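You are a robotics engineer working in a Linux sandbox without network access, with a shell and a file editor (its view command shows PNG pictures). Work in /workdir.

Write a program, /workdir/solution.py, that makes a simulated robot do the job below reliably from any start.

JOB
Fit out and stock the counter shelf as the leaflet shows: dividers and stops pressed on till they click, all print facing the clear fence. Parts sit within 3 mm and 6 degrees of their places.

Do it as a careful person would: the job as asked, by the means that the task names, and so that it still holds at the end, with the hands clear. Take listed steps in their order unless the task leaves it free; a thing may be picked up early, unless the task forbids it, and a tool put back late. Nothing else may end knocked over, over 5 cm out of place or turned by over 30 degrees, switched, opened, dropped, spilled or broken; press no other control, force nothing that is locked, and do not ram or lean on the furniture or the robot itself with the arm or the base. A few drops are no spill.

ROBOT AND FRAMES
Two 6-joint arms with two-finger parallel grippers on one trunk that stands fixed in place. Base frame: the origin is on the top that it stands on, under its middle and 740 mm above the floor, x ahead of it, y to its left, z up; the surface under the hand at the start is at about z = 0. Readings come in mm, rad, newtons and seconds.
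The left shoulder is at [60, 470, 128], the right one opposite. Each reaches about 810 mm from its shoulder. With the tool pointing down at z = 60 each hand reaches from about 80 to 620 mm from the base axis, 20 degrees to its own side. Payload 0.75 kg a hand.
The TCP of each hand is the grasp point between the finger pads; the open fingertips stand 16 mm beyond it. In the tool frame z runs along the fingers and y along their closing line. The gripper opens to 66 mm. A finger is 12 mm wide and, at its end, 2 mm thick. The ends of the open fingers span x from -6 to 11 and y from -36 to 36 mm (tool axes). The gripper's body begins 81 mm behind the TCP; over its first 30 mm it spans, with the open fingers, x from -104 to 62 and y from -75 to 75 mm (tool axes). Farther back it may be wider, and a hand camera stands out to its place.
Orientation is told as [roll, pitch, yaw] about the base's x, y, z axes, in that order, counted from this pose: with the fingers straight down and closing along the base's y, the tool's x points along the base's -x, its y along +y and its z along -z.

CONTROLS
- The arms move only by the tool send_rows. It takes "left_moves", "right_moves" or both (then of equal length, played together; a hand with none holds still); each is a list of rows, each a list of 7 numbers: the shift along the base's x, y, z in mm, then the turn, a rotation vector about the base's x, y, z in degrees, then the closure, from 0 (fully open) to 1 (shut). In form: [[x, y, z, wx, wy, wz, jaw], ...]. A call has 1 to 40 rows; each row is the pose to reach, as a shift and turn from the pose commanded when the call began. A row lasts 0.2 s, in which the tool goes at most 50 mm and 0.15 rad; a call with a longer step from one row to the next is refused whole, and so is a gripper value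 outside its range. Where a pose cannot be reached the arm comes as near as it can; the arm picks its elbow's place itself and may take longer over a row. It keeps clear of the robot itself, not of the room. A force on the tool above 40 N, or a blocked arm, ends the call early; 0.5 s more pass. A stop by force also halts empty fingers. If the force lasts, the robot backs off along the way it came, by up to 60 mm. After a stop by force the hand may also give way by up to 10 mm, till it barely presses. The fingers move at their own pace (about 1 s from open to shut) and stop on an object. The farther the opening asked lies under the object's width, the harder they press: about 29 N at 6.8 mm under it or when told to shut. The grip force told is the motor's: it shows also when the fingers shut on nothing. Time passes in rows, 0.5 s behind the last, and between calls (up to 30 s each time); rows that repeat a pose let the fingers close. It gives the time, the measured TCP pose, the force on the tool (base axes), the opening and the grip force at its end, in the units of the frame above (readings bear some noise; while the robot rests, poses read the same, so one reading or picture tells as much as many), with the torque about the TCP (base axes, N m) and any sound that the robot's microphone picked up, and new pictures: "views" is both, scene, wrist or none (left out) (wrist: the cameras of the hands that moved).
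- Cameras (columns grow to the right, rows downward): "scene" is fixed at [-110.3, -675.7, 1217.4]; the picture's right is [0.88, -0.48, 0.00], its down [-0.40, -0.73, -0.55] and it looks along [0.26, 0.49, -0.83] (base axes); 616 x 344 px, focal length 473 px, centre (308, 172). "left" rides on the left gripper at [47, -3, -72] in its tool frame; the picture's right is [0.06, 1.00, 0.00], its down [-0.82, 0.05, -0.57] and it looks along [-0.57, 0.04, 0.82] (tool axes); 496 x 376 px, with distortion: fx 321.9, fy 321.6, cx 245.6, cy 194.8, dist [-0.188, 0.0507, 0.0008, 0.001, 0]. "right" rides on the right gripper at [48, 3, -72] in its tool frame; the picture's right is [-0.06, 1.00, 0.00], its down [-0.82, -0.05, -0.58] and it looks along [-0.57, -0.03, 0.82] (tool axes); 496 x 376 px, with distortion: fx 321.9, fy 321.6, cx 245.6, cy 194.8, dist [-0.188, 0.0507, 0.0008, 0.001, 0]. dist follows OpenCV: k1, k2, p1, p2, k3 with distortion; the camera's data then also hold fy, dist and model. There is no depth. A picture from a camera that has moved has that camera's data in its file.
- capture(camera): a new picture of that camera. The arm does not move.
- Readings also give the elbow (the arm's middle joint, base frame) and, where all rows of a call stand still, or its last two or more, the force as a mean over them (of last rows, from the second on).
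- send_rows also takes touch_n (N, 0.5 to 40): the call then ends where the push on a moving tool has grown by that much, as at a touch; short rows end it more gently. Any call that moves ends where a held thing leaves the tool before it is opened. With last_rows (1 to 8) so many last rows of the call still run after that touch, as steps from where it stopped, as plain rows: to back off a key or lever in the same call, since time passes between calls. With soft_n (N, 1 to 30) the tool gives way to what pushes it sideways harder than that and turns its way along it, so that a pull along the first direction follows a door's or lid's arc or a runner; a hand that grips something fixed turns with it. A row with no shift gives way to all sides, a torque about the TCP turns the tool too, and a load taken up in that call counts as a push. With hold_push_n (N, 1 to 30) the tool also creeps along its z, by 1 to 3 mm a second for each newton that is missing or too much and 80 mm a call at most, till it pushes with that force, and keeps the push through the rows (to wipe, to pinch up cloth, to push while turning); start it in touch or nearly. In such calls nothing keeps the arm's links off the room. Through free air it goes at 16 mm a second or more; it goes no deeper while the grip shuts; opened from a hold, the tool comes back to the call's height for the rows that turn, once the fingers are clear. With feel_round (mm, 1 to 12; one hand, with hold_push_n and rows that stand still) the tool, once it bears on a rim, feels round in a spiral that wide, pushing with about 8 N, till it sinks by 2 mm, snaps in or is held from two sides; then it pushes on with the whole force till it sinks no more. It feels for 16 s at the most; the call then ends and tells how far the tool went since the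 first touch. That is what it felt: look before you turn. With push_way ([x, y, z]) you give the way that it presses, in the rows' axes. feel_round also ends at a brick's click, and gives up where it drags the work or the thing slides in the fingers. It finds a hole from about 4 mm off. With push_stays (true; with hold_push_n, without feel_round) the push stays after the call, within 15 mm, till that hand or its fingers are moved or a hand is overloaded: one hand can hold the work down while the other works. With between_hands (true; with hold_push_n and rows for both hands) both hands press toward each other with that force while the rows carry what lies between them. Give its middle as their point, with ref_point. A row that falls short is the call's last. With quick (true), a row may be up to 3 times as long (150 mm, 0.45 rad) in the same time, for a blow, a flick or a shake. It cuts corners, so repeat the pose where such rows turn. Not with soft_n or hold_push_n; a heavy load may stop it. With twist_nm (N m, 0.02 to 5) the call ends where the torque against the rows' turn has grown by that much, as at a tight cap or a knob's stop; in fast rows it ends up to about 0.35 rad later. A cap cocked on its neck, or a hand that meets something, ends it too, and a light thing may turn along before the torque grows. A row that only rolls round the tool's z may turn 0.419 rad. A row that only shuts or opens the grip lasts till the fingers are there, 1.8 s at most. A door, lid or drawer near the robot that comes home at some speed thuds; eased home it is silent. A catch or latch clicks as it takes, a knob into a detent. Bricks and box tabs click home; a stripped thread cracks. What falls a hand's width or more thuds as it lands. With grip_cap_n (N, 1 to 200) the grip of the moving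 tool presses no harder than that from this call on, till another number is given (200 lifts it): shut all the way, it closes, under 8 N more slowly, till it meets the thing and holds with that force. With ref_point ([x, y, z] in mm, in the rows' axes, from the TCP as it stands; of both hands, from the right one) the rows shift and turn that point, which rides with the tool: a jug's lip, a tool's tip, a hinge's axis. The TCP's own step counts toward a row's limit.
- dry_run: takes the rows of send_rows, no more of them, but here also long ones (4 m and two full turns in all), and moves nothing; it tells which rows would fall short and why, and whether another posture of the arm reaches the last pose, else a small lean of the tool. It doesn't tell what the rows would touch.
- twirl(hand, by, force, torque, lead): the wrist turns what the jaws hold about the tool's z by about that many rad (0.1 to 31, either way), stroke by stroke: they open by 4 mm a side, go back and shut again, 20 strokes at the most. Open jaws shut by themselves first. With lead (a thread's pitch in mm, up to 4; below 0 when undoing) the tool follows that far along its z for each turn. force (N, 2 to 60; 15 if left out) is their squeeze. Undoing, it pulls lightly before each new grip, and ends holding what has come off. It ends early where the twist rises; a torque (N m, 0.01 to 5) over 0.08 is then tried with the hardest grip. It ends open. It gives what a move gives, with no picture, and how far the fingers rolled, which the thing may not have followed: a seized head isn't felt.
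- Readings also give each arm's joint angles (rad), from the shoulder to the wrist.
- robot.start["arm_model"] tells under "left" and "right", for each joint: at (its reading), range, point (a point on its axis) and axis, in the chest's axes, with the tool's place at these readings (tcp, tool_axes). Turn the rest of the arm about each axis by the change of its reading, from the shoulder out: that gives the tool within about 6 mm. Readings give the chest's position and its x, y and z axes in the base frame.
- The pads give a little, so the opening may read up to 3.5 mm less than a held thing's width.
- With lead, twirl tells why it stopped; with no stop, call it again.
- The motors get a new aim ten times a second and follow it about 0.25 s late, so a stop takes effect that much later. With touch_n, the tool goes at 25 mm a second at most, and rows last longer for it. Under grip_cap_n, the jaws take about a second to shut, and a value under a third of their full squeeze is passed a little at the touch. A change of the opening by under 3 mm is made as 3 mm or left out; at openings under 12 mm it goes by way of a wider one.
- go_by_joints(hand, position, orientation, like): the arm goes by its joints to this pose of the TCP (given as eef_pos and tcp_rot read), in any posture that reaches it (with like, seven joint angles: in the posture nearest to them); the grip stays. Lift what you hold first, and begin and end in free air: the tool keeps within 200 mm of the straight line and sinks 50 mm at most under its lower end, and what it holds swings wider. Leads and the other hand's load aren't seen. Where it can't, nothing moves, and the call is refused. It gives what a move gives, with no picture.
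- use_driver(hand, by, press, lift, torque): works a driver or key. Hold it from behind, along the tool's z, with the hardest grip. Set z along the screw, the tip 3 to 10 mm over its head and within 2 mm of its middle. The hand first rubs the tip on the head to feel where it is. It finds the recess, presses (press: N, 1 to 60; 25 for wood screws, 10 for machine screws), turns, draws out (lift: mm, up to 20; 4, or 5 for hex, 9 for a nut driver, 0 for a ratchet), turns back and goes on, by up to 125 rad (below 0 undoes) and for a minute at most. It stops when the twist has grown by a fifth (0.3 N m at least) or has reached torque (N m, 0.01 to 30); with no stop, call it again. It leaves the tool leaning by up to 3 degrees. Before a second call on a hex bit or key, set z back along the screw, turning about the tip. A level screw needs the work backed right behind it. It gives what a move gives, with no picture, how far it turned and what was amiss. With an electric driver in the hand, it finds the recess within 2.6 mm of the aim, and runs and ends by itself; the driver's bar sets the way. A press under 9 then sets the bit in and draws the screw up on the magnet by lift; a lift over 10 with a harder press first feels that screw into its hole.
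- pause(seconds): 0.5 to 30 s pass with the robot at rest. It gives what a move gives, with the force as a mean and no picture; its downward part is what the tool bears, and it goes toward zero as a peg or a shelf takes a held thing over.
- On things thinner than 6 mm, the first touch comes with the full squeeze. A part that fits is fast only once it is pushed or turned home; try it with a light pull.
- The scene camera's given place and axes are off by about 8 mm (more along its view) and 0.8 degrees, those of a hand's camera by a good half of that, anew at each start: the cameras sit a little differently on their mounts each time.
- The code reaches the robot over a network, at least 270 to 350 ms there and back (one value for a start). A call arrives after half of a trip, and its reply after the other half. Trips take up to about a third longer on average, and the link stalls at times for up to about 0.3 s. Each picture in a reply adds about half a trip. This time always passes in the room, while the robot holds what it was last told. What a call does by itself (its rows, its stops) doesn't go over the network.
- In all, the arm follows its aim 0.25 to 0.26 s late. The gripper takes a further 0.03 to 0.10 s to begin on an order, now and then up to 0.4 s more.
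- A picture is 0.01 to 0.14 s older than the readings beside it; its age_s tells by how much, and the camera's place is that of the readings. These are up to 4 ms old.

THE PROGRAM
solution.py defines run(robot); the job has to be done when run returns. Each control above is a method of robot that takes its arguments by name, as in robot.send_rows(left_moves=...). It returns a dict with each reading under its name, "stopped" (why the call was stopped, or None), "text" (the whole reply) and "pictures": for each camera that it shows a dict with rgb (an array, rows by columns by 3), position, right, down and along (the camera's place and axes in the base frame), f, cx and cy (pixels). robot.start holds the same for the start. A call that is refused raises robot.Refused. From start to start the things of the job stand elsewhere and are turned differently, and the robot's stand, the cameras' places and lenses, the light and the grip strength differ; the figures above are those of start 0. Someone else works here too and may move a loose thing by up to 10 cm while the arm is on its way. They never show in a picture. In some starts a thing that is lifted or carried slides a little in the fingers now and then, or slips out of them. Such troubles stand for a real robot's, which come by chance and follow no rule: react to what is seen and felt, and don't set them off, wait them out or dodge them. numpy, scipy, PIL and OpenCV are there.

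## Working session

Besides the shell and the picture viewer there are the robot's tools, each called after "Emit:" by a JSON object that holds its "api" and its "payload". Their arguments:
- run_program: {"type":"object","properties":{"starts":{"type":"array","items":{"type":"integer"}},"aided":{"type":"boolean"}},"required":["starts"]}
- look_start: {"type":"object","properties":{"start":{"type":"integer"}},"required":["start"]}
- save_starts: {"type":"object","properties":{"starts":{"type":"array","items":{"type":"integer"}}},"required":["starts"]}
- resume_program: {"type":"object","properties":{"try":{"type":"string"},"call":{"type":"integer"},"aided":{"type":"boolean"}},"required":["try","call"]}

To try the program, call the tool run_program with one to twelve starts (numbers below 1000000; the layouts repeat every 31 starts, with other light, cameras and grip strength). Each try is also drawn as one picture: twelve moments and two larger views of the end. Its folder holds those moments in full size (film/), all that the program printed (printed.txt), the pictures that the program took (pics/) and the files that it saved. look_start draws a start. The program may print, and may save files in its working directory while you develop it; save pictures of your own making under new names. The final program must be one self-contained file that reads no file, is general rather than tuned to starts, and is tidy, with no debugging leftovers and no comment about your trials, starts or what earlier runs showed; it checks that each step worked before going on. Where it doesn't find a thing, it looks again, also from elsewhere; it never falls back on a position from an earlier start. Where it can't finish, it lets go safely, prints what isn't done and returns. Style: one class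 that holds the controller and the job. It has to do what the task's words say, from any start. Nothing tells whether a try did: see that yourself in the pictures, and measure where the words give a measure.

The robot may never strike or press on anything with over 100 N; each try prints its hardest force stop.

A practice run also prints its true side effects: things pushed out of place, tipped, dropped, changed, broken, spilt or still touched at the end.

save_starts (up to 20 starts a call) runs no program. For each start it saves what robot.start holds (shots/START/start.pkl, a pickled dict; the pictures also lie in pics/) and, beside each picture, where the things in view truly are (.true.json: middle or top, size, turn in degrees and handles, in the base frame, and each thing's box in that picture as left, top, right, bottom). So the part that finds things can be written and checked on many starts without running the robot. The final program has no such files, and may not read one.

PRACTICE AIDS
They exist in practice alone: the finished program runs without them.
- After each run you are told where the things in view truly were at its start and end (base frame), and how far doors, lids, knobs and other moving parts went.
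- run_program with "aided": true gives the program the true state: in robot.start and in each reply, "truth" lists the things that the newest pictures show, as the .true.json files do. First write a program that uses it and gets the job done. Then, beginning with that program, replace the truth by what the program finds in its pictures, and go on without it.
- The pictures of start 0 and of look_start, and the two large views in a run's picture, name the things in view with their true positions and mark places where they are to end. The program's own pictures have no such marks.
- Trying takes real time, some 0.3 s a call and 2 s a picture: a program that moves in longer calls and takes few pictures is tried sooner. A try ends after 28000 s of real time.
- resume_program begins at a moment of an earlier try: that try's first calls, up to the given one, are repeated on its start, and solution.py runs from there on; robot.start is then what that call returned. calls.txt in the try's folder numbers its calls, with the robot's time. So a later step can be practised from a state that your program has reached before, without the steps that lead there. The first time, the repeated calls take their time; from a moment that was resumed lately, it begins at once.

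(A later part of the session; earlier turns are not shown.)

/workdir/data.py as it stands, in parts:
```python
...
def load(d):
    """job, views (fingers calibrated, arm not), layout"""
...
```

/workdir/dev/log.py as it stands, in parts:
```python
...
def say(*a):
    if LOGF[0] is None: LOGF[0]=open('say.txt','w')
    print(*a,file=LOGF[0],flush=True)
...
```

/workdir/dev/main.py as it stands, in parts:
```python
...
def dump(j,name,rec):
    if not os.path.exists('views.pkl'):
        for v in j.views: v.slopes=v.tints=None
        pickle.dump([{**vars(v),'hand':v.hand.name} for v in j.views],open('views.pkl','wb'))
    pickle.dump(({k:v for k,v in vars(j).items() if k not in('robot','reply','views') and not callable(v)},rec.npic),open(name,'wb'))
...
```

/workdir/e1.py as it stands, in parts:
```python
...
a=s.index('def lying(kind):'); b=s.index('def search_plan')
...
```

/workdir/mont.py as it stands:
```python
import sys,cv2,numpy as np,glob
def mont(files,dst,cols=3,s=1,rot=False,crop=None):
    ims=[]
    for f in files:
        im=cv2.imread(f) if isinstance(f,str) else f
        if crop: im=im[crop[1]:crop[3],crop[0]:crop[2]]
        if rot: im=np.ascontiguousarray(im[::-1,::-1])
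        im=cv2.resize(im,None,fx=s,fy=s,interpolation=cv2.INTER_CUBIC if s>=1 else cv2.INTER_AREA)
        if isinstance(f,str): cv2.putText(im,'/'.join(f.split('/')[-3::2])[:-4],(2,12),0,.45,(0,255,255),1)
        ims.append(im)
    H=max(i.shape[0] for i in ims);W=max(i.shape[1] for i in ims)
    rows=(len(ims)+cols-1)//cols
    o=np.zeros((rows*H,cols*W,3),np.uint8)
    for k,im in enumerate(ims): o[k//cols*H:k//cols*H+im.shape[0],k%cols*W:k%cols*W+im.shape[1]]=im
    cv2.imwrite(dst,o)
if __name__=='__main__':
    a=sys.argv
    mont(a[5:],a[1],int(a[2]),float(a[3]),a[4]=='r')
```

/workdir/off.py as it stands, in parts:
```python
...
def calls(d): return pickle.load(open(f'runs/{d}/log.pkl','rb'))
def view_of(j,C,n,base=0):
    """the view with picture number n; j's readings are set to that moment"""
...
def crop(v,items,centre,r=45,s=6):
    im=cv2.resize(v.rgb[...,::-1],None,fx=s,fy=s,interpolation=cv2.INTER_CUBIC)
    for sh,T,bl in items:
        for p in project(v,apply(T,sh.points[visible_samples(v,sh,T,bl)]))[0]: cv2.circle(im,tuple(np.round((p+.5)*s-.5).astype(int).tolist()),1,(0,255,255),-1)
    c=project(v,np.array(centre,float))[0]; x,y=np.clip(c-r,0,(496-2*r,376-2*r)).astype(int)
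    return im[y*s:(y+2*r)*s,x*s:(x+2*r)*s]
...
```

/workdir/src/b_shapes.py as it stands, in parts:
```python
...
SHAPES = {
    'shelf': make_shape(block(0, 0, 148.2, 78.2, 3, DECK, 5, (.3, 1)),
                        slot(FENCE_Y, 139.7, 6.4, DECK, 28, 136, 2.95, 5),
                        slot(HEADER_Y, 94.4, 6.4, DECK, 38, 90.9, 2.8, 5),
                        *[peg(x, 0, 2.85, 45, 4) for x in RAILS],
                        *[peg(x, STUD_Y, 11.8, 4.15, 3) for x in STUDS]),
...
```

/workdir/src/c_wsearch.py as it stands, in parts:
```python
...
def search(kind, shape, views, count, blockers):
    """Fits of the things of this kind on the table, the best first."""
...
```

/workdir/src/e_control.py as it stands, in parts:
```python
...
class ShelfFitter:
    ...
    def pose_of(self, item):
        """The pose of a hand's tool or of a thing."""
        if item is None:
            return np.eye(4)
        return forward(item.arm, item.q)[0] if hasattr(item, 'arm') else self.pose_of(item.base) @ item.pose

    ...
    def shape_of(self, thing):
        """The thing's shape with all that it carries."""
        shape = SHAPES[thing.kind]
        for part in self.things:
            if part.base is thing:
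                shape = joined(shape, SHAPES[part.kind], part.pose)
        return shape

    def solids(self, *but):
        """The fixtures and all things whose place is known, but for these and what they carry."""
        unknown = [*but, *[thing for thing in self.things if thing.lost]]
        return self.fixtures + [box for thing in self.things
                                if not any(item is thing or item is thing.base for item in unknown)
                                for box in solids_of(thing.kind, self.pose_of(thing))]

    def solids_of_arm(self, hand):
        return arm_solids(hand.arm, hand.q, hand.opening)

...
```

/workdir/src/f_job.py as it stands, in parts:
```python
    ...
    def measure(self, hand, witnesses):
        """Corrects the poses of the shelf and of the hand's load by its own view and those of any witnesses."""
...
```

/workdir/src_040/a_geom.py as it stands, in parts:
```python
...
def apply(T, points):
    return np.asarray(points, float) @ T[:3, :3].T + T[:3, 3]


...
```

View /tmp/m.png

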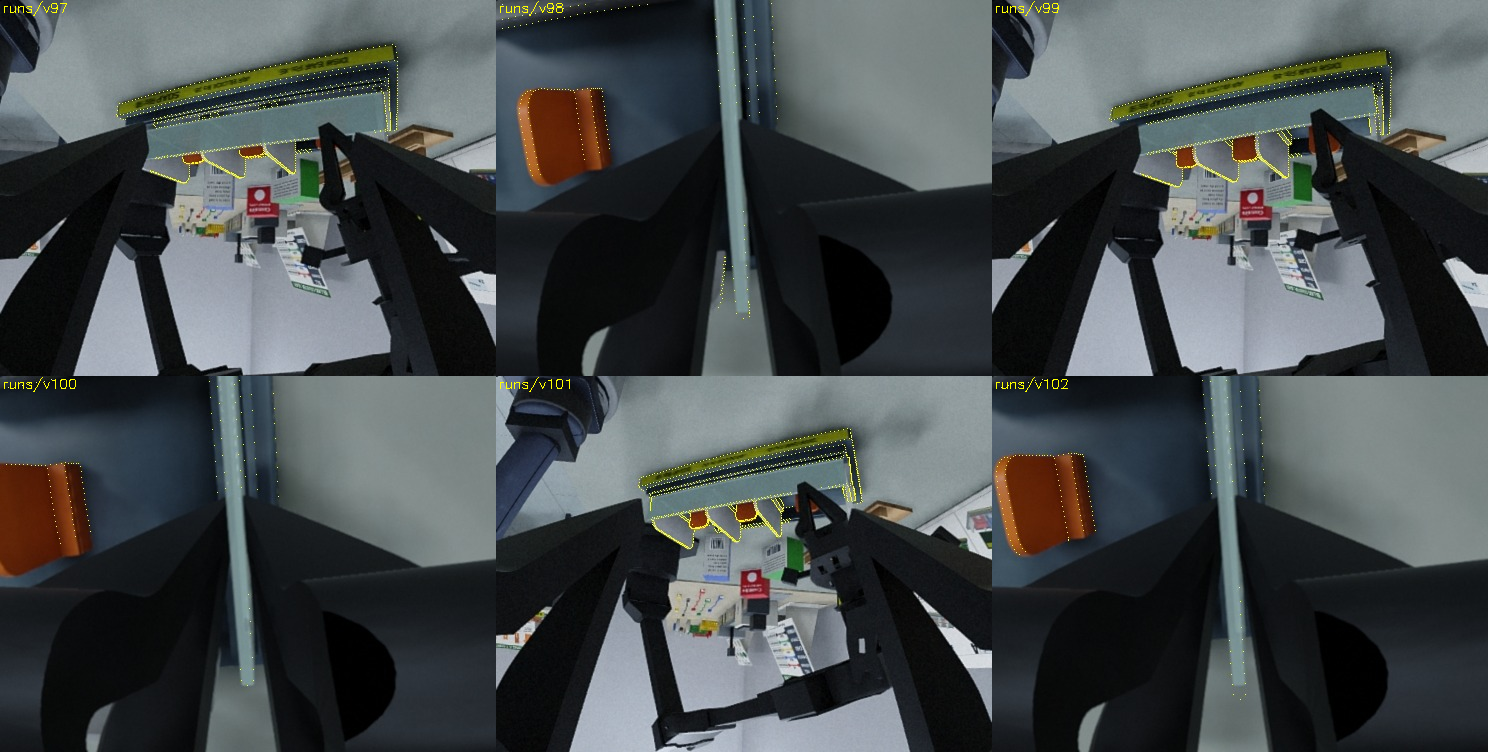

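```bash
cd /workdir && cat src/d_plan.py
```

```text
# ---------------------------------------------------------------- grasps

# Where each part belongs, in the shelf's frame and in the leaflet's order.
PLACES = {
    'stop': [shift(x, STUD_Y, DECK) for x in STUDS],
    'divider': [shift(x, 0, DECK) @ about('z', 90) for x in RAILS],
    'fence': [shift(0, FENCE_Y, DECK)],
    **{kind: [shift(x, PACK_Y, DECK)] for kind, x in zip(PACK_SIZES, STUDS)},
    'header': [shift(0, HEADER_Y + .4, DECK)],
}
RACKED = {'fence': shift(0, -HOLDER_SLOTS, HOLDER_FLOOR), 'header': shift(0, HOLDER_SLOTS, HOLDER_FLOOR)}
STEPS = [('stop',), ('divider',), ('fence',), tuple(PACK_SIZES), ('header',)]

# The grip (N) for the packs: two hands together must not crush one.
GRIPS = {'green': 25, 'blue': 15, 'red': 25}

# For a part that stands: the fingertips' height on it and their places along it, the tool's greatest lean,
# the play on each side as they come down, and the heights over its seat at which it arrives and enters its place.
HOLDS = {
    'stop': Record(height=22, along=(0,), lean=30, play=9, hover=40, entry=8),
    'divider': Record(height=35, along=(0, 38), lean=45, play=9, hover=40, entry=8),
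    'fence': Record(height=23.5, along=(0, 30, 55, 65, 75, 85, 95, 105), lean=40, play=6, hover=65, entry=10),
    'header': Record(height=112, along=(0, 20, 40, 60), lean=35, play=10, hover=45, entry=20),
    'green': Record(height=47, along=(0, 12, 25), lean=60, play=10.5, hover=70, entry=11),
    'blue': Record(height=68, along=(0, 8), lean=60, play=10.5, hover=70, entry=11),
    'red': Record(height=54, along=(0, 10, 18), lean=60, play=10.5, hover=70, entry=11),
}
# The tries to enter a panel: the end that goes in first, and how far to its side it is aimed.
PANEL_TRIES = [(0, 0), (1, 0), (-1, 0), (1, 1.6), (-1, -1.6), (0, 0)]
RISE = 40.0
RELEASE = 10.0
DETOUR = 8.0
HARD = 24.0
DOUBT = 5.0
PATIENCE = 12
SHELF_LEEWAY = 45.0
SPARE_TRAVEL = np.array([.008, .05, .03, .05, .04, .1])
MEETING_TRAVEL = np.array([.1, .1, .1, .1, .1, .35])


def make_grasp(tips, lean, width, play, cost, rest=np.eye(4)):
    """A grasp on a part in this rest. The fingertips lie at the pose tips over the table and close along its y."""
    tips = inverse(rest) @ tips
    return Record(pose=tips @ about('y', lean) @ DOWN @ shift(*-TIP), tips=tips[:3, 3], width=width, rest=rest,
                  opening=min(width + 2 * play, FULL_OPENING), cost=cost + (lean / 15) ** 2, square=True)


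def by_cost(options):
    return sorted(options, key=lambda option: option.cost)


def standing_grasps(kind):
    hold, (a, b, _) = HOLDS[kind], SHAPES[kind].high
    places, leans = {side * x for x in hold.along for side in (1, -1)}, range(-hold.lean, hold.lean + 1, 5)
    ways = [(yaw, 2 * b if kind in PACK_SIZES else 3.5) for yaw in (0, 180)]
    grasps = [make_grasp(about('z', yaw) @ shift(x, 0, hold.height), lean, width, hold.play, (3 * x / a) ** 2)
              for (yaw, width), x, lean in itertools.product(ways, places, leans)]
    return by_cost(grasp for grasp in grasps if clearance(grasp.pose @ GRIPPER_BODY, SHAPES[kind].solids) > 8)


def pinches(rest, points, yaw, width, heights, slants=(0,), most=40):
    """Grasps with the fingertips low at these points of a thing in this rest, which close across the yaw."""
    return by_cost(make_grasp(shift(*apply(rest, point)[:2], height + 5.5 * np.sin(np.radians(abs(lean))))
                              @ about('z', yaw) @ about('x', slant) @ way, lean, width, 9,
                              ((slant - slants[0]) / 5) ** 2 + height - heights[0] + abs(point[0]) / 40, rest)
                   for point, height, slant, way, lean
                   in itertools.product(points, heights, slants, EITHER_WAY, range(-most, most + 1, 5)))


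def fallen_grasps(kind):
    """For each way in which a part can lie and yet be taken up: its grasps."""
    if kind not in PACK_SIZES:
        rest = lying(kind)
        return {'stop': [pinches(rest, [(0, 0, 7)], 90, 32, (3.5, 8), (0, 5, -5, 10, -10))],
                'divider': [pinches(rest, [(x, 4, 5.4) for x in (0, 32, -32)], 0, 10.8, (9.5,), (7, 0), 30)],
                'fence': [pinches(rest, [(x, 0, 17) for x in (0, 40, -40, 80, -80)], 0, 34, (.5,), most=20)],
                'header': []}[kind]
    (a, b, c), middle = PACK_SIZES[kind], [SHAPES[kind].middle]
    ways = [('y', 90, 0, b, a), ('y', -90, 0, b, a), ('x', 180, 0, b, c), ('x', 90, 90, a, b), ('x', -90, 90, a, b)]
    return [pinches(lying(kind, axis, degrees), middle, yaw, width, (top - 24, top - 16), (0, 8, -8))
            for axis, degrees, yaw, width, top in ways if width < FULL_OPENING - 10]


STANDING_GRASPS = {kind: standing_grasps(kind) for kind in HOLDS}
ALL_GRASPS = {kind: [STANDING_GRASPS[kind], *fallen_grasps(kind)] for kind in HOLDS}
ALL_GRASPS['shelf'] = [pinches(np.eye(4), [(x, 0, 0) for x in RAILS], 90, 5.5, (DECK + 3,), most=25)]


def stands(T):
    return T[2, 2] > .7


def grasps_at(kind, T):
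    """The grasps for a thing that stands or lies about like this."""
    return next((grasps for grasps in ALL_GRASPS[kind] if grasps[0].rest[2, :3] @ T[2, :3] > .7), [])


def skewed_grasps(kind, T):
    """Grasps that are turned about the upright against the part's faces: good enough to move it."""
    grasps = []
    for grasp, skew in itertools.product(grasps_at(kind, T), (10, -10, 20, -20, 30, -30)):
        skewed = twisted(shift(*grasp.tips), np.r_[NOWHERE, T[2, :3] * np.radians(skew)], grasp.pose)
        opening = min(grasp.opening + abs(skew), FULL_OPENING)
        if clearance(skewed @ gripper_solids(opening), SHAPES[kind].solids) > 2:
            grasps.append(Record(**{**vars(grasp), 'pose': skewed, 'opening': opening, 'square': False,
                                    'cost': grasp.cost + (skew / 7) ** 2}))
    return by_cost(grasps)


def fit_to_insert(kind, grasp):
    """A part that has to click is pushed home only by a grasp over its middle."""
    return grasp.square and stands(grasp.rest) and (kind not in CLICKING or abs(grasp.tips[0]) < 10)


def held_grasp(grasp, in_hand):
    """The grasp as it has turned out, given the part's pose in the hand."""
    return Record(**{**vars(grasp), 'pose': inverse(in_hand), 'tips': apply(inverse(in_hand), TIP), 'cost': 0.0})


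def drawn_up(T, height):
    """The tool's pose, raised as steeply as the faces between its fingers allow."""
    return shift(*height * unit(UP - T[2, 1] * T[:3, 1])) @ T


def has_travel(arm, q, spare):
    """Whether each joint can still turn this far either way."""
    return (np.minimum(q - arm.limits[:, 0], arm.limits[:, 1] - q) >= spare).all()


def reaching_joints(arm, T, opening, solids, rise=RISE, room=2.5):
    """The joint angles at this pose if the tool can come straight down to it from that much higher, else None."""
    q = natural_joints(arm, T)
    if q is None or not has_travel(arm, q, SPARE_TRAVEL):
        return None
    lifts, fingers = np.array([drawn_up(T, z) for z in (0, rise / 2, rise)])[:, None], finger_solids(opening)
    body = arm_room(arm, GRIPPER_BODY, q, solids)
    free = (body.gap > 2 * room and body.height > 15 and clearance(lifts @ GRIPPER_BODY, solids) > 2 * room
            and lowest(T @ fingers) > -2.5 and clearance(lifts @ fingers, solids) > room)
    return q if free and solve_joints(arm, drawn_up(T, rise), q) is not None else None


def cramped(arm, q):
    """Whether the gripper comes so near the robot's body that the robot may refuse the posture."""
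    return q[2] > TIGHT_FOLD or clearance(forward(arm, q)[0] @ gripper_solids(FULL_OPENING), TRUNK) < 20


def strain(q):
    """The cost of working near the end of the shoulder's swing."""
    return max(0, (q[0] - WIDEST_SWING + .045) / .01) ** 2


def pinched(in_hand, grasp):
    """The part's pose in the hand once the shut fingers have squared and centred it."""
    way = in_hand[:3, :3] @ np.round(grasp.pose[:3, 1])
    tips = apply(in_hand, grasp.tips)
    return rigid(shift(tips[0], 0, tips[2]) @ pose(turn(np.cross(way, (0, 1, 0)))) @ shift(*-tips) @ in_hand)


def can_share(giver, taker):
    """Whether both grippers find room on the part."""
    if clearance(giver.grasp.pose @ GRIPPER_BODY, taker.grasp.pose @ GRIPPER_BODY) < 20:
        return False
    coming = [taker.grasp.pose @ shift(z=-back) @ gripper_solids(taker.grasp.opening) for back in (0, RISE)]
    return clearance(coming, giver.grasp.pose @ gripper_solids(giver.grasp.width + RELEASE)) > 5


def meeting_poses(kind, giver, taker, solids):
    """Poses in the air at which a part can pass from one hold (hand and grasp) to the other."""
    holds = (giver, taker)
    tips = (giver.grasp.tips + taker.grasp.tips) / 2
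    wrists = [apply(hold.grasp.pose, (0, 0, -200)) - tips for hold in holds]
    across = unit(wrists[0] - wrists[1]) * SIDE[giver.hand.name]
    ahead = unit(np.cross(across, wrists[0] + wrists[1]))
    upright = inverse(pose(np.c_[ahead, across, np.cross(ahead, across)], tips))
    for (x, y, z), yaw, pitch in MEETINGS:
        T = shift(x, y, z) @ about('z', yaw) @ about('y', pitch) @ upright
        if lowest(solids_of(kind, T)) < FLOOR + 12 or clearance(solids_of(kind, T), solids) < 40:
            continue
        postures = [natural_joints(hold.hand.arm, T @ hold.grasp.pose) for hold in holds]
        if all(q is not None and abs(q[3]) < 1.35 and has_travel(hold.hand.arm, q, MEETING_TRAVEL)
               and solve_joints(hold.hand.arm, T @ hold.grasp.pose @ shift(z=-2 * RISE), q) is not None
               and (room := arm_room(hold.hand.arm, gripper_solids(hold.grasp.opening), q, solids)).gap > 40
               and room.height > FLOOR for hold, q in zip(holds, postures)):
            yield T


MEETINGS = [((x, y, z), yaw, pitch) for z in (140, 190, 240, 290) for yaw in (0, 25, -25) for pitch in (0, -20)
            for x in (300, 370, 230) for y in (0, 60, -60)]


# ---------------------------------------------------------------- where to look from

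SURVEY = [(240, -30, 0), (450, -8, 0), (450, 22, 0), (240, 25, 0), (320, -15, -150), (330, 40, -70), (450, 48, 0),
          (460, 66, -70), (460, 72, 0), (430, 72, 85), (320, 50, 150), (240, 72, 35), (260, 62, 0)]
SECOND_SURVEY = [(340, -40, 50), (440, 5, 60), (340, 10, 0), (440, 35, -50), (440, 40, 130), (340, 55, 20),
                 (450, 70, 150), (340, 72, -110), (220, 45, 100), (220, 0, -90)]
SHELF_VIEWS = [(0, 42, 400), (35, 55, 330), (70, 65, 300), (130, 75, 290), (0, 70, 290), (-30, 50, 330),
               (-70, 60, 320), (-130, 75, 290)]
OUTLOOKS = list(itertools.product(range(0, 360, 20), ((70, 240), (50, 230), (32, 230), (60, 320), (40, 310), (25, 320),
                                                      (50, 420), (32, 420))))
ROUGH_VIEW = np.array([12, 12, 10, .045, .045, .05])
TRUE_VIEW = np.array([2.5, 2.5, 2.5, .008, .008, .008])
IN_HAND = np.array([4, .4, 4, .012, .08, .012])
IN_OTHER_HAND = np.array([5, 5, 5, .05, .05, .05])
PANEL_IN_HAND = np.array([10, .6, 5, .02, .12, .012])
PANEL_EDGE_ON = np.array([1, 5, 1, .05, .01, .05])
ON_TABLE = np.array([7, 7, 2, .01, .01, .08])
ON_SHELF = np.array([2.5, 2.5, 1.5, .01, .01, .04])
NEAR_GUESS = np.array([3, 3, 3, .03, .03, .03])
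LEAST_SCORE = .4
FINE = np.array([.5, .5, 1.5, .012, .012, .006])
FAIR = np.array([1.5, 1.5, 1.5, .03, .03, .025])
STANDING = np.array([.7, .7, 1.7, .03, .03, .015])
FREE = (50, 50, 50, .3, .3, .3)
WIDE = (24, 12, 6, 3, 2)


def spread_at(kind, T):
    """How far a thing at this pose may be from it: one that isn't flat on the table may also slant otherwise."""
    flat = max(abs(rest[2, :3] @ T[2, :3]) for rest in RESTS[kind]) > .9993 and lowest(solids_of(kind, T)) < 6
    return ON_TABLE if flat else ASKEW


def spun(kind, T, axis, degrees):
    """A box's pose after a turn about one of its own axes, with its bottom as high as before."""
    after = T @ shift(*SHAPES[kind].middle) @ about(axis, degrees) @ shift(*-SHAPES[kind].middle)
    return shift(z=lowest(solids_of(kind, T)) - lowest(solids_of(kind, after))) @ after


def nearest_alike(kind, T, before):
    """Of the poses at which a thing looks as at T, the one that can be grasped and is turned least from before."""
    poses = [T, *[spun(kind, T, axis, 180) for axis in 'xyz' if kind in (*PACK_SIZES, *PANELS)]]
    return max(poses, key=lambda each: np.trace(each[:3, :3].T @ before[:3, :3])
               + 5 * (kind in PLACES and bool(grasps_at(kind, each))))


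def look_alikes(kind, T):
    """The poses, a quarter turn from T, at which a pack has nearly the same outline."""
    sizes = PACK_SIZES.get(kind, ())
    return [spun(kind, T, axis, 90) for k, axis in enumerate('xyz') if sizes and abs(sizes[k - 1] - sizes[k - 2]) < 8]


def tipped(kind, seat, end, inset):
    """A panel's seat, tipped so that the corner at this end (1 or -1; 0 for none) is lowest and inset in its slot."""
    half = SHAPES[kind].high[0]
    return seat @ shift(end * (half - inset)) @ pose(turn((0, 5 * end / half, 0))) @ shift(-end * half)


def make_way(thing, cost=np.inf, first=None, last=None, spot=None):
    """How a thing is moved: from the first hold to the last, which may be the other hand's, or to a spot."""
    return Record(thing=thing, cost=cost, first=first, last=last, spot=spot)


def cheapest(options):
    return min(options, key=lambda option: option.cost, default=make_way(None))


def make_thing(kind, base=None, T=np.eye(4)):
    """A thing whose pose is given on its base: a hand, another thing, or None for the table."""
    return Record(kind=kind, base=base, pose=T, lost=base is None, print_known=kind not in PRINTED, home=False,
                  trail=[], searches=0)
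```

```bash
cd /workdir && cat src/c_vision.py; cat off.py; cat q3.py; cat r6.py
```

```text
# ---------------------------------------------------------------- pictures

def make_view(picture):
    axes = np.array([picture['right'], picture['down'], picture['along']]).T
    rgb = np.ascontiguousarray(picture['rgb'])
    return Record(rgb=rgb, pose=pose(Rotation.from_matrix(axes).as_matrix(), picture['position']),
                  focal=np.array([picture['f'], picture.get('fy', picture['f'])]),
                  centre=np.array([picture['cx'], picture['cy']]),
                  lens=np.array(picture.get('dist', np.zeros(5)), float),
                  covered=np.zeros(rgb.shape[:2], bool), others=[])


def project(view, points):
    """Pixels of points in the base frame, and their depths."""
    P = (points - view.pose[:3, 3]) @ view.pose[:3, :3]
    depth = np.maximum(P[..., 2], 1.0)
    x, y = P[..., 0] / depth, P[..., 1] / depth
    r = np.minimum(x * x + y * y, 1.8)
    k1, k2, p1, p2, k3 = view.lens
    gain = 1 + r * (k1 + r * (k2 + r * k3))
    bent = np.stack([x * gain + 2 * p1 * x * y + p2 * (r + 2 * x * x),
                     y * gain + p1 * (r + 2 * y * y) + 2 * p2 * x * y], -1)
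    return bent * view.focal + view.centre, P[..., 2]


def in_sight(view, points):
    """Which points fall on a part of the picture that the hand's own fingers leave free."""
    pixels, depth = project(view, points)
    height, width = view.covered.shape
    u, v = np.clip(pixels[..., 0], 0, width - 1).astype(int), np.clip(pixels[..., 1], 0, height - 1).astype(int)
    return (depth > 20) & (u > 2) & (u < width - 4) & (v > 2) & (v < height - 4) & ~view.covered[v, u]


def sample(image, pixels):
    grid = pixels.astype(np.float32).reshape(-1, pixels.shape[-2], 2)
    return cv2.remap(image, grid, None, cv2.INTER_LINEAR).reshape(pixels.shape[:-1] + image.shape[2:])


def finger_cover(view, tool, opening):
    """The pixels that the hand's own fingers fill."""
    wedge = np.zeros(view.covered.shape, np.uint8)
    for side in (1, -1):
        def corners(z, side=side):
            x0, x1, inner, outer = finger_section(z, opening)
            return [(x0, side * (inner + .045 * (TIP[2] - z)), z), (x1 - 1, side * (outer - 1), z),
                    (x1, side * inner, z), (x0, side * outer, z)]
        for z in np.arange(TIP[2], -50, -8):
            pixels, depth = project(view, apply(tool, corners(z) + corners(z - 8)))
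            if (depth > 8).all():
                cv2.fillConvexPoly(wedge, cv2.convexHull(np.round(pixels).astype(np.int32)), 1)
    dark = (cv2.blur(view.rgb, (3, 3)).max(2) < 55).astype(np.uint8)
    dark = cv2.morphologyEx(dark, cv2.MORPH_OPEN, np.ones((15, 15), np.uint8))
    dark[:int(view.centre[1])] = 0
    wedge |= dark & cv2.dilate(wedge, np.ones((61, 61), np.uint8))
    return cv2.dilate(wedge, cv2.getStructuringElement(cv2.MORPH_ELLIPSE, (9, 9))) > 0


def remembered(function):
    """The function of a view, with its results kept for the latest few pictures."""
    kept = {}

    def look_up(view):
        key = id(view.rgb)
        kept[key] = kept.pop(key, None) or (view.rgb, function(view))
        if len(kept) > 6:
            del kept[next(iter(kept))]
        return kept[key][1]

    return look_up


@remembered
def slopes(view):
    """Colour gradients along the columns and rows, relative to the brightness round about."""
    image = cv2.GaussianBlur(view.rgb.astype(np.float32), (0, 0), .5)
    level = 32 * (cv2.GaussianBlur(image.mean(2), (0, 0), 8)[..., None] + 25)
    return cv2.Scharr(image, -1, 1, 0) / level, cv2.Scharr(image, -1, 0, 1) / level


def visible_samples(view, shape, T, blockers):
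    eye, points = apply(inverse(T), view.pose[:3, 3]), apply(T, shape.points)
    way = eye - shape.points
    way /= np.linalg.norm(way, axis=1)[:, None]
    facing = np.maximum(*[(way * n).sum(1) for n in shape.normals]) > .01
    index = np.flatnonzero(facing & (np.abs((way * shape.tangents).sum(1)) < .985) & in_sight(view, points))
    index = index[~hidden(eye, shape.points[index], shape.solids, -.3)]
    return index[~hidden(view.pose[:3, 3], points[index], [*blockers, *view.others], 1.0)]


def find_edges(view, shape, T, index, reach):
    """For each edge sample: its normal in the picture, and the places and strengths of edges along that."""
    points = apply(T, shape.points[index])
    pixels = project(view, points)[0]
    along = project(view, points + .3 * shape.tangents[index] @ T[:3, :3].T)[0] - pixels
    along /= np.linalg.norm(along, axis=1)[:, None] + 1e-9
    across = np.c_[-along[:, 1], along[:, 0]]
    bright = ((project(view, points + .01 * shape.bright[index] @ T[:3, :3].T)[0] - pixels) * across).sum(1)
    offsets = np.arange(-reach - 1, reach + 1.01, .5)
    line = pixels[:, None] + offsets[None, :, None] * across[:, None]
    du, dv = [sum(sample(slope, line + s * along[:, None]) for s in (-1.5, 0, 1.5)) / 3 for slope in slopes(view)]
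    rise = du * across[:, 0, None, None] + dv * across[:, 1, None, None]
    skew = du * along[:, 0, None, None] + dv * along[:, 1, None, None]
    size = np.sqrt((rise ** 2).mean(2))
    middle = size[:, 1:-1]
    strength = np.maximum(middle - 1.5 * np.sqrt((skew ** 2).mean(2))[:, 1:-1], 0)
    strength *= (middle > size[:, :-2]) & (middle >= size[:, 2:])
    strength *= np.where(rise.sum(2)[:, 1:-1] * bright[:, None] < -1e-9, .03, 1)
    strength *= sample(view.covered.astype(np.float32), line)[:, 1:-1] < .5
    best, rows = np.argsort(-strength, axis=1)[:, :4], np.arange(len(index))[:, None]
    before, peak, after = size[rows, best], size[rows, best + 1], size[rows, best + 2]
    fine = np.clip(.5 * (before - after) / np.minimum(before - 2 * peak + after, -1e-9), -.5, .5)
    strength = strength[rows, best]
    strength = strength ** 2 / (strength ** 2 + .012 ** 2) * (strength / (strength[:, :1] + 1e-9)) ** .4
    return across, (pixels * across).sum(1)[:, None] + offsets[best + 1] + .5 * fine, strength


def edge_terms(view, shape, T, edges, frame, width):
    """Normal equations for a move of the shape, in the given frame, onto the edges; and the weight found and sought."""
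    index, across, places, strength = edges
    points, axes, weights = apply(T, shape.points[index]), frame[:3, :3], shape.weights[index]
    here = (project(view, points + np.vstack([NOWHERE, .05 * axes.T])[:, None])[0] * across).sum(2)
    slope = (here[1:] - here[0]).T / .05
    J = np.c_[slope, np.cross((points - frame[:3, 3]) @ axes, slope)]
    gaps = places - here[0][:, None]
    likely = strength * np.exp(-.5 * (gaps / width) ** 2)
    mass = likely.sum(1)
    weighted = J.T * (.3 * weights * mass / (mass + .15) / width ** 2)
    found = weights @ (strength * np.exp(-.5 * (gaps / .8) ** 2)).max(1)
    return weighted @ J, weighted @ ((likely * gaps).sum(1) / (mass + 1e-9)), found, weights.sum()


def edges_of(view, shape, T, reach, blockers):
    index = visible_samples(view, shape, T, blockers)
    return (index, *find_edges(view, shape, T, index, reach)) if len(index) > 3 else None


def widths(reach):
    return np.geomspace(.6 * reach, max(.25 * reach, .5), 4)


def twist_in(frame, T, guess):
    """The move, in the given frame, that leads from the guess to T."""
    change = inverse(frame) @ T @ inverse(guess) @ frame
    return np.r_[change[:3, 3], cv2.Rodrigues(change[:3, :3])[0][:, 0]]


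def twisted(frame, twist, T):
    return frame @ from_twist(twist) @ inverse(frame) @ T


def fit_shape(views, shape, guess, frame, spread, reaches=(8, 4, 2), blockers=(), start=None):
    """Lays the shape's edges on those in the views.

    spread tells how far the pose may lie from the guess, as shifts and turns in the given frame.
    The result holds the pose, the share of the visible edges that were found and their count.
    """
    T, prior = guess if start is None else start, np.diag(1 / np.array(spread, float) ** 2)
    result = Record(pose=T, score=0.0, count=0, information=prior)
    for reach in reaches:
        seen = [(view, edges) for view in views if (edges := edges_of(view, shape, T, reach, blockers))]
        if not seen:
            return result
        for width in widths(reach):
            H, g, found, sought = map(sum, zip(*[edge_terms(view, shape, T, edges, frame, width) for view, edges in seen]))
            T = twisted(frame, np.linalg.solve(H + prior, g - prior @ twist_in(frame, T, guess)), T)
        result = Record(pose=rigid(T), score=found / sought, count=sum(len(edges[0]) for _, edges in seen),
                        information=H + prior)
    return result


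def fit_together(own, witnesses, bodies, frame, spread):
    """Refines the bodies (shape, pose, guess, spread, blockers) and the witnesses' poses, which have this spread."""
    movers = [*bodies, *witnesses]
    prior = np.diag(1 / np.ravel([body.spread for body in bodies] + [spread] * len(witnesses)) ** 2)
    blocks = np.eye(len(prior)).reshape(len(movers), 6, -1)
    for view in witnesses:
        view.guess = view.pose
    for reach in (3, 2):
        seen = [(view, body, block - eye, edges)
                for body, block in zip(bodies, blocks) for view, eye in zip([own, *witnesses], [0, *blocks[len(bodies):]])
                if (edges := edges_of(view, body.shape, body.pose, reach, body.blockers))]
        for width in widths(reach):
            H, g = prior.copy(), -prior @ np.ravel([twist_in(frame, mover.pose, mover.guess) for mover in movers])
            for view, body, block, edges in seen:
                terms = edge_terms(view, body.shape, body.pose, edges, frame, width)
                H, g = H + block.T @ terms[0] @ block, g + block.T @ terms[1]
            for mover, twist in zip(movers, np.linalg.solve(H, g).reshape(-1, 6)):
                mover.pose = rigid(twisted(frame, twist, mover.pose))


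def best_fit(views, shape, guess, frame, spread, tries, reaches=(8, 4, 2), blockers=()):
    """The best of several fits that begin at poses scattered round the guess."""
    draws = np.random.default_rng(0).normal(size=(tries, 6)) * spread * .7
    draws[0] = 0
    fits = [fit_shape(views, shape, guess, frame, spread, reaches, blockers, twisted(frame, d, guess)) for d in draws]
    most = max(fit.count for fit in fits) + 1
    return max(fits, key=lambda fit: fit.score * min(1, 1.25 * fit.count / most)
               - norm(twist_in(frame, fit.pose, guess) / spread) ** 2 / (most + 40))
exec(open('data.py').read())
exec(open('dev/log.py').read()); RESUME=ONLY=None; exec(open('dev/main.py').read())
def calls(d): return pickle.load(open(f'runs/{d}/log.pkl','rb'))
def view_of(j,C,n,base=0):
    """the view with picture number n; j's readings are set to that moment"""
    k=base
    for name,kw,r in C[1:]:
        if name=='send_rows': j.read(r)
        if name=='capture':
            k+=1
            if k==n:
                j.robot=Replay(None); j.robot.next=r; v=ShelfFitter.capture(j,j.hands[kw['camera']=='right']); v.n=n; v.truth=true_things(r); return v
def crop(v,items,centre,r=45,s=6):
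    im=cv2.resize(v.rgb[...,::-1],None,fx=s,fy=s,interpolation=cv2.INTER_CUBIC)
    for sh,T,bl in items:
        for p in project(v,apply(T,sh.points[visible_samples(v,sh,T,bl)]))[0]: cv2.circle(im,tuple(np.round((p+.5)*s-.5).astype(int).tolist()),1,(0,255,255),-1)
    c=project(v,np.array(centre,float))[0]; x,y=np.clip(c-r,0,(496-2*r,376-2*r)).astype(int)
    return im[y*s:(y+2*r)*s,x*s:(x+2*r)*s]
class Dry:
    Refused=KeyError
    def dry_run(s,**k): return {'text':'ok'}
def at(d,n):
    j=restore('runs/'+d,n,None); j.robot=Dry(); return j
import re,glob,sys
from off import *
np.set_printoptions(precision=1,suppress=True,formatter={'float':lambda x:f'{x:5.1f}'})
V=r'\[([^\]]*)\]'
for d in sorted(sum([glob.glob(f'runs/{a}*') for a in sys.argv[2:]],[])):
    kind=None; out=[]
    for l in open(d+'/say.txt'):
        if m:=re.match(r'== (\w+)',l): kind=m[1]
        if kind!=sys.argv[1]: continue
        f=lambda s:np.array(s.split(),float)
        if m:=re.search(r'panel '+V+r'.*true '+V,l): e=f(m[1])-f(m[2]); out.append(f'P({e[0]:.0f},{e[1]:.0f},{e[2]:.0f})')
        if m:=re.search(r'measure view(\d+) '+V+' '+V+' true '+V,l): e=f(m[2])-f(m[4]); out.append(f'v{m[1]}({e[0]:.1f},{e[1]:.1f},{e[2]:.0f})')
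        if m:=re.search(r'(enter|push_home)\(.*-> (\w)',l): out.append(m[1][0]+m[2])
    print(d[5:],' '.join(out)[:230])
from off import *
M=pickle.load(open('meas.pkl','rb'))
for d,kind,j,O,W in M:
    if d==sys.argv[1] and W.n==int(sys.argv[2]):
        h=O.hand; j.capture=lambda hand:O; th=h.held; W.others=j.solids_of_arm(h); j.measure(h,W)
        T=j.pose_of(th); ims=[]
        for v in (W,O):
            items=[(j.shape_of(it),j.pose_of(it),j.solids(it)) for it in (th,j.shelf)]
            im=cv2.resize(v.rgb[...,::-1],None,fx=1.5,fy=1.5,interpolation=cv2.INTER_CUBIC)
            for sh,Tt,bl in items:
                for p in project(v,apply(Tt,sh.points[visible_samples(v,sh,Tt,bl)]))[0]: cv2.circle(im,tuple(np.round((p+.5)*1.5-.5).astype(int).tolist()),0,(0,255,255),-1)
            ims.append(im)
        for v in (W,O):
            items=[(j.shape_of(it),j.pose_of(it),j.solids(it)) for it in (th,j.shelf)]
            c=apply(T,(0,0,10)) if v is W else j.pose_of(h)[:3,3]+45*unit(j.pose_of(h)[:3,0])*(1,1,0)
            ims.append(crop(v,items,c,62,6))
        mont(ims,'v/a.png',2)
```

```bash
cd /workdir && python3 q3.py fence 044 045 046 047 048; cat q5.py; cat q6.py; cat data.py; ls runs | cut -d_ -f1 | uniq -c | tail -22 | tr '\n' ' '
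```

```text
044_start21 P(-1,-1,-0) P(-1,0,1) v107(-0.9,-0.2,-0) eF v109(-1.0,0.1,-2) eT v111(-0.3,0.1,-1) pT
044_start22 P(-1,1,-0) P(-3,-1,-2) P(-1,-1,0) v114(-1.8,-0.4,-0) eT v116(-1.2,-0.3,-1) pT
044_start23 P(0,-1,-0) v96(-0.2,-0.6,-1) eT v98(0.0,-0.2,0) pT
044_start24 P(-1,-1,-0) v104(-0.1,0.5,0) eT v106(-0.5,-0.9,0) pT
044_start25 P(1,-1,0) v107(-0.3,-0.1,0) eT v109(-0.8,0.3,0) pT
044_start26 P(-0,1,1) v110(0.3,2.4,1) eT v112(0.3,0.2,-0) pT
044_start27 P(1,-0,-1) v104(-0.4,0.0,0) eT v106(0.7,0.6,0) pT
044_start28 P(0,1,2) v106(0.3,-0.9,-0) eT v108(0.5,-0.4,0) pT
045_start47 P(-2,0,-2) P(-0,1,2) v105(0.8,0.4,-1) eT v107(0.7,0.7,-1) pT
045_start51 
045_start60 P(1,-1,1) v114(1.6,0.6,0) eT v116(0.4,0.3,-0) pT
045_start61 P(-4,-1,-2) P(-0,0,2) v112(0.1,2.3,0) eT v114(-0.4,1.7,1) pT
045_start62 P(-0,-0,0) v102(0.0,-0.7,-0) eT v104(-0.1,0.3,-1) pT
045_start70 P(-1,-0,0) v105(-1.3,-0.7,2) eT v107(-0.5,-0.2,0) pT
045_start71 P(-1,-1,-0) v104(-1.0,-0.1,0) eT v106(0.8,1.0,0) pT
045_start74 P(1,-0,0) v107(-0.1,0.3,0) eT v109(-0.7,-0.6,0) pT
046_start51 P(0,-0,0) v104(1.0,-0.9,1) eF v106(0.1,-0.7,-0) eT v108(0.9,-0.3,-0) pT
046_start82 P(1,0,1) v104(3.2,0.0,0) eT v106(1.5,-0.7,-0) pF v108(2.4,0.1,-0) eT v110(1.9,-0.8,-1) pT
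046_start90 P(2,1,1) v102(0.7,1.4,0) eT v104(1.1,0.4,-1) pT
046_start93 P(-1,-0,-0) v103(-0.2,-1.0,0) eT v105(0.9,-0.2,0) pT
046_start94 P(1,-0,1) v129(0.6,-0.5,0) eT v131(0.5,-0.1,0) pT
046_start95 P(1,-0,0) v107(0.2,0.1,0) eT v109(0.7,-0.4,0) pT
046_start96 P(1,1,1) v102(0.8,0.9,-0) eT v104(0.4,0.2,0) pT
046_start97 P(-2,-0,-0) v100(-0.6,-0.9,1) eT v102(0.6,-0.7,0) pT
047_start100 P(1,-1,-0) v104(0.3,0.3,0) eT v106(0.9,-0.1,-0) pT
047_start101 P(-0,-1,-0) v102(0.6,-1.2,-0) eT v104(0.4,-1.3,-1) pT
047_start102 P(-0,-0,0) v103(-0.3,0.4,0) eT v105(0.2,0.1,-1) pT
047_start103 P(0,0,1) v99(0.1,-0.2,0) eT v101(0.3,0.0,0) pT
047_start104 P(0,0,-0) v100(0.9,-0.4,-1) eT v102(-0.2,-0.4,-0) pT
047_start105 P(-0,2,-1) v107(0.2,1.0,0) eT v109(-1.3,0.0,-0) pT
047_start106 P(-0,0,1) v98(0.0,-0.7,0) eT v100(-0.4,-0.7,-0) pT
047_start107 
047_start108 P(-0,-1,-1) v101(0.4,-1.2,1) eT v103(-0.7,0.3,-0) pT
047_start109 
047_start98 
047_start99 P(-1,-0,-0) v104(0.3,-0.4,0) eT v106(0.4,-1.0,-1) pT
048_start103 P(-0,0,1) v99(0.4,-0.4,0) eT v101(1.1,1.1,-0) pT
048_start105 P(2,0,-1) P(0,1,0) v111(-1.2,-1.4,0) eT v113(-0.2,-0.3,0) pT
048_start107 P(2,0,-2) P(-0,0,-0) v109(-0.3,0.8,-0) eT v111(-0.1,0.7,0) pF v113(0.6,0.0,-0) eT v115(0.7,0.4,0) pT
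048_start109 P(-3,1,-2) P(0,-0,1) v107(0.9,-0.7,-0) eT v109(0.8,-0.1,-1) pT
048_start110 P(-1,-2,0) P(1,0,0) v106(1.7,-1.9,-1) eT v108(1.7,-1.0,-1) pT
048_start111 P(-0,-1,-0) v99(-0.2,-0.1,0) eT v101(0.1,-0.7,-1) pF v103(0.2,0.0,-1) eT v105(-0.4,-0.8,0) pT
048_start112 P(-2,-0,0) v98(-0.1,0.0,-2) eT v100(0.5,-0.1,-1) pT
048_start113 P(-0,1,-0) v102(0.0,-1.2,-0) eT v104(-0.1,-1.2,-0) pF v106(-0.4,-1.1,-1) eT v108(-1.5,-0.8,0) pT
048_start114 P(-1,-0,-1) P(-0,-1,0) v109(0.3,-1.0,0) eT v111(0.6,-0.5,-1) pT
048_start115 P(0,0,-1) P(-2,-1,-2) P(1,-1,-1) P(-2,-1,-2) P(-0,-2,-0) v118(-0.5,0.3,-1) eT v120(1.8,0.6,-2) pT
048_start116 
048_start98 P(-1,0,1) v97(-2.6,1.2,0) eT v99(-0.5,0.4,0) pF v101(-7.0,0.5,-0) eT v103(-12.0,1.7,-1) pF v105(-12.8,-2.4,1) eT v107(-13.0,-2.7,2) pF v109(-17.3,-1.8,2) eF v111(-18.4,-4.4,2) eF v113(-21.9,-3.1,2) eF P(-19,-7,3) v117(-20.9,-4.2,-
# collects (state, own, witness, truth) for each measure with a witness
import re,glob,sys
from off import *
out=[]
for d in sorted(sum([glob.glob(f'runs/{a}*') for a in sys.argv[1:]],[])):
    if not os.path.exists(d+'/log.pkl'): continue
    C=calls(d[5:]); kind=None
    for l in open(d+'/say.txt'):
        if m:=re.match(r'== (\w+)',l): kind=m[1]
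        if m:=re.search(r'refit \w+ v(\d+)',l): own=int(m[1])
        if (m:=re.search(r'measure view(\d+) ',l)) and kind in ('header',) and (w:=int(m[1]))<170:
            w=int(m[1]); own=w+1
            if not os.path.exists(f'{d}/m{own}.pkl'): print('none',d,own); continue
            st,npic=pickle.load(open(f'{d}/m{own}.pkl','rb'))
            j=ShelfFitter.__new__(ShelfFitter); vars(j).update(st); j.views=[]
            qs=[(h.q.copy(),h.opening) for h in j.hands]
            W=view_of(j,C,w); O=view_of(j,C,own)
            j.robot=None; j.reply=None
            out.append((d[5:],kind,j,O,W))
pickle.dump(out,open('meas.pkl','wb')); print(len(out))
import sys,copy
from off import *
np.set_printoptions(precision=1,suppress=True,formatter={'float':lambda x:f'{x:5.1f}'})
if len(sys.argv)>2: exec(open(sys.argv[2]).read())
M=pickle.load(open('meas.pkl','rb')); E=[]
def true_rel(v,kind,near):
    S=[t for t in v.truth if t['name']=='counter shelf']; P=[t for t in v.truth if KIND.get(t['name'])==kind]
    if not S or not P: return None
    return min((apply(inverse(true_pose(S[0])),t['centre']) for t in P),key=lambda c:norm(c-near))
for d,kind,j,O,W in M:
    if kind!=sys.argv[1]: continue
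    h=O.hand; j.capture=lambda hand:O; th=h.held; mid=SHAPES[kind].middle
    W.others=j.solids_of_arm(h)
    def est(): return apply(inverse(j.shelf.pose)@j.pose_of(th),mid)
    e0=est(); t=true_rel(O,kind,e0)
    if t is None: continue
    j.measure(h,W); e1=est(); rel=inverse(j.shelf.pose)@j.pose_of(th)
    eye=apply(inverse(j.shelf.pose),W.pose[:3,3]); oe=apply(inverse(j.shelf.pose),O.pose[:3,3])
    E.append(e1-t)
    if len(sys.argv)<3: print(d,W.n,'before',e0-t,'after',e1-t,'rot',np.degrees(turn_vector(rel)),'z',int(e1[2]),'eye',eye.round().astype(int),oe.round().astype(int))
E=np.array(E); print('median',np.median(E,0),'mad',1.48*np.median(np.abs(E-np.median(E,0)),0),'rms',np.sqrt((E**2).mean(0)),'big',(np.abs(E[:,:2]).max(1)>2.5).sum(),len(E))
import pickle,glob,os,numpy as np,build,time,sys
from mont import mont
exec(build.source())
np.set_printoptions(precision=1,suppress=True,linewidth=200)
KIND={'counter shelf':'shelf','front fence':'fence','header board':'header','dish bar pack':'green','freshener pack':'blue','rose soap pack':'red','lane divider':'divider','back stop':'stop','panel holder':'holder','counter shelf leaflet':'leaflet','offer sign leaflet':'leaflet'}
def true_things(r):
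    t=r.get('truth') or []
    return t if isinstance(t,list) else t['things']
def true_pose(t):
    k=KIND.get(t['name']); c=t['centre']
    if k=='stop': return shift(*c)@about('z',t['yaw'])@about('x',t['tilt'])@shift(z=-21)
    return shift(c[0],c[1],t['foot_top_z'][0])@about('z',t['yaw']+(90 if k=='divider' else 0))
def layout(C):
    out=[]
    for n,k,r in C:
        for t in true_things(r):
            if not any(o['name']==t['name'] and norm(np.array(o['centre'])-t['centre'])<5 for o in out): out.append(t)
    return out
class Replay:
    def __init__(s,start): s.start=start; s.next=None
    def capture(s,camera): return s.next
def load(d):
    """job, views (fingers calibrated, arm not), layout"""
    C=pickle.load(open(d+'/log.pkl','rb')); rp=Replay(C[0][2]); j=ShelfFitter(rp); V=[]; done=set()
    for n,k,r in C[1:]:
        if n=='send_rows': j.read(r)
        if n=='capture':
            h=j.hands[k['camera']]; rp.next=r
            if h.name not in done: done.add(h.name); assert j.find_fingers(h)
            else: V.append(j.capture(h))
    return j,V,layout(C)
def draw(im,view,kind,T,col=(0,255,255),s=1):
    sh=SHAPES[kind]; i=visible_samples(view,sh,T,[])
    for p in project(view,apply(T,sh.points[i]))[0]: cv2.circle(im,tuple(np.round((p+.5)*s-.5).astype(int).tolist()),0,col,-1)
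    return im
def bgr(view,s=1): return cv2.resize(view.rgb[...,::-1],None,fx=s,fy=s,interpolation=cv2.INTER_CUBIC) if s!=1 else view.rgb[...,::-1].copy()
SURVEYS=sorted(glob.glob('runs/011_start*'))
def load_cal(d):
    j,V,L=load(d); E,Ts=pickle.load(open(d+'/cal.pkl','rb'))
    for h,e in zip(j.hands.values(),E): h.errors=e; h.arm=corrected_arm(h,e)
    for v in V: v.pose=forward(v.hand.arm,v.q)[0]@v.hand.camera
    T=true_pose([t for t in L if t['name']=='counter shelf'][0]); G=Ts@inverse(T)
    return j,V,[Record(kind=KIND.get(t['name'],t['name']),pose=G@true_pose(t),t=t) for t in L],Ts
      1 002       1 004       3 005       1 030       4 031       1 032       1 033       1 034       8 035       1 036       1 037       1 038       1 039       1 040       8 041       1 042       1 043       8 044       8 045       8 046      12 047      12 048 
```

```bash
cd /workdir && cat > q5.py <<'EOF'
# collects (state, own, witnesses, truth) for each measure with a witness:  q5.py kind runs...
import re,glob,sys
from off import *
out=[]
for d in sorted(sum([glob.glob(f'runs/{a}*') for a in sys.argv[2:]],[])):
    if not os.path.exists(d+'/log.pkl'): continue
    C=calls(d[5:]); kind=None
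    for l in open(d+'/say.txt'):
        if m:=re.match(r'== (\w+)',l): kind=m[1]
        if (m:=re.search(r'measure view(\d+) ',l)) and kind==sys.argv[1] and (w:=int(m[1]))<190:
            own=w+1
            if not os.path.exists(f'{d}/m{own}.pkl'): print('none',d,own); continue
            st,npic=pickle.load(open(f'{d}/m{own}.pkl','rb'))
            j=ShelfFitter.__new__(ShelfFitter); vars(j).update(st); j.views=[]
            try: W=view_of(j,C,w); O=view_of(j,C,own)
            except Exception as e: print(d,e); continue
            if W is None or O is None: continue
            j.robot=None; j.reply=None
            out.append((d[5:],kind,j,O,W))
pickle.dump(out,open(f'meas_{sys.argv[1]}.pkl','wb')); print(len(out))
EOF
time python3 q5.py fence 044 046 047 048; ls -la meas_fence.pkl
cat > r6.py <<'EOF'
from off import *
M=pickle.load(open(f'meas_{sys.argv[1]}.pkl','rb'))
for d,kind,j,O,W in M:
    if d==sys.argv[2] and W.n==int(sys.argv[3]):
        h=O.hand; j.capture=lambda hand:O; th=h.held; W.others=j.solids_of_arm(h); j.measure(h,[W])
        T=j.pose_of(th); ims=[]; a=SHAPES[kind].high[0]
        for v in (W,O):
          for e in (1,-1):
            items=[(j.shape_of(it),j.pose_of(it),j.solids(it)) for it in (th,)]
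            ims.append(crop(v,items,apply(T,(e*a,0,20)),45,5))
        mont(ims,'v/a.png',4)
EOF
python3 r6.py fence 048_start98 101; cp v/a.png v/a1.png; python3 r6.py fence 048_start98 113; cp v/a.png v/a2.png;  python3 r6.py fence 048_start98 97; python3 mont.py v/b.png 1 1 0 v/a.png v/a1.png v/a2.png
```

```text
98
-rw-r--r-- 1 agent agent 295549510 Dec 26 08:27 meas_fence.pkl
real	0m29.497s
user	0m27.675s
sys	0m1.794s
```

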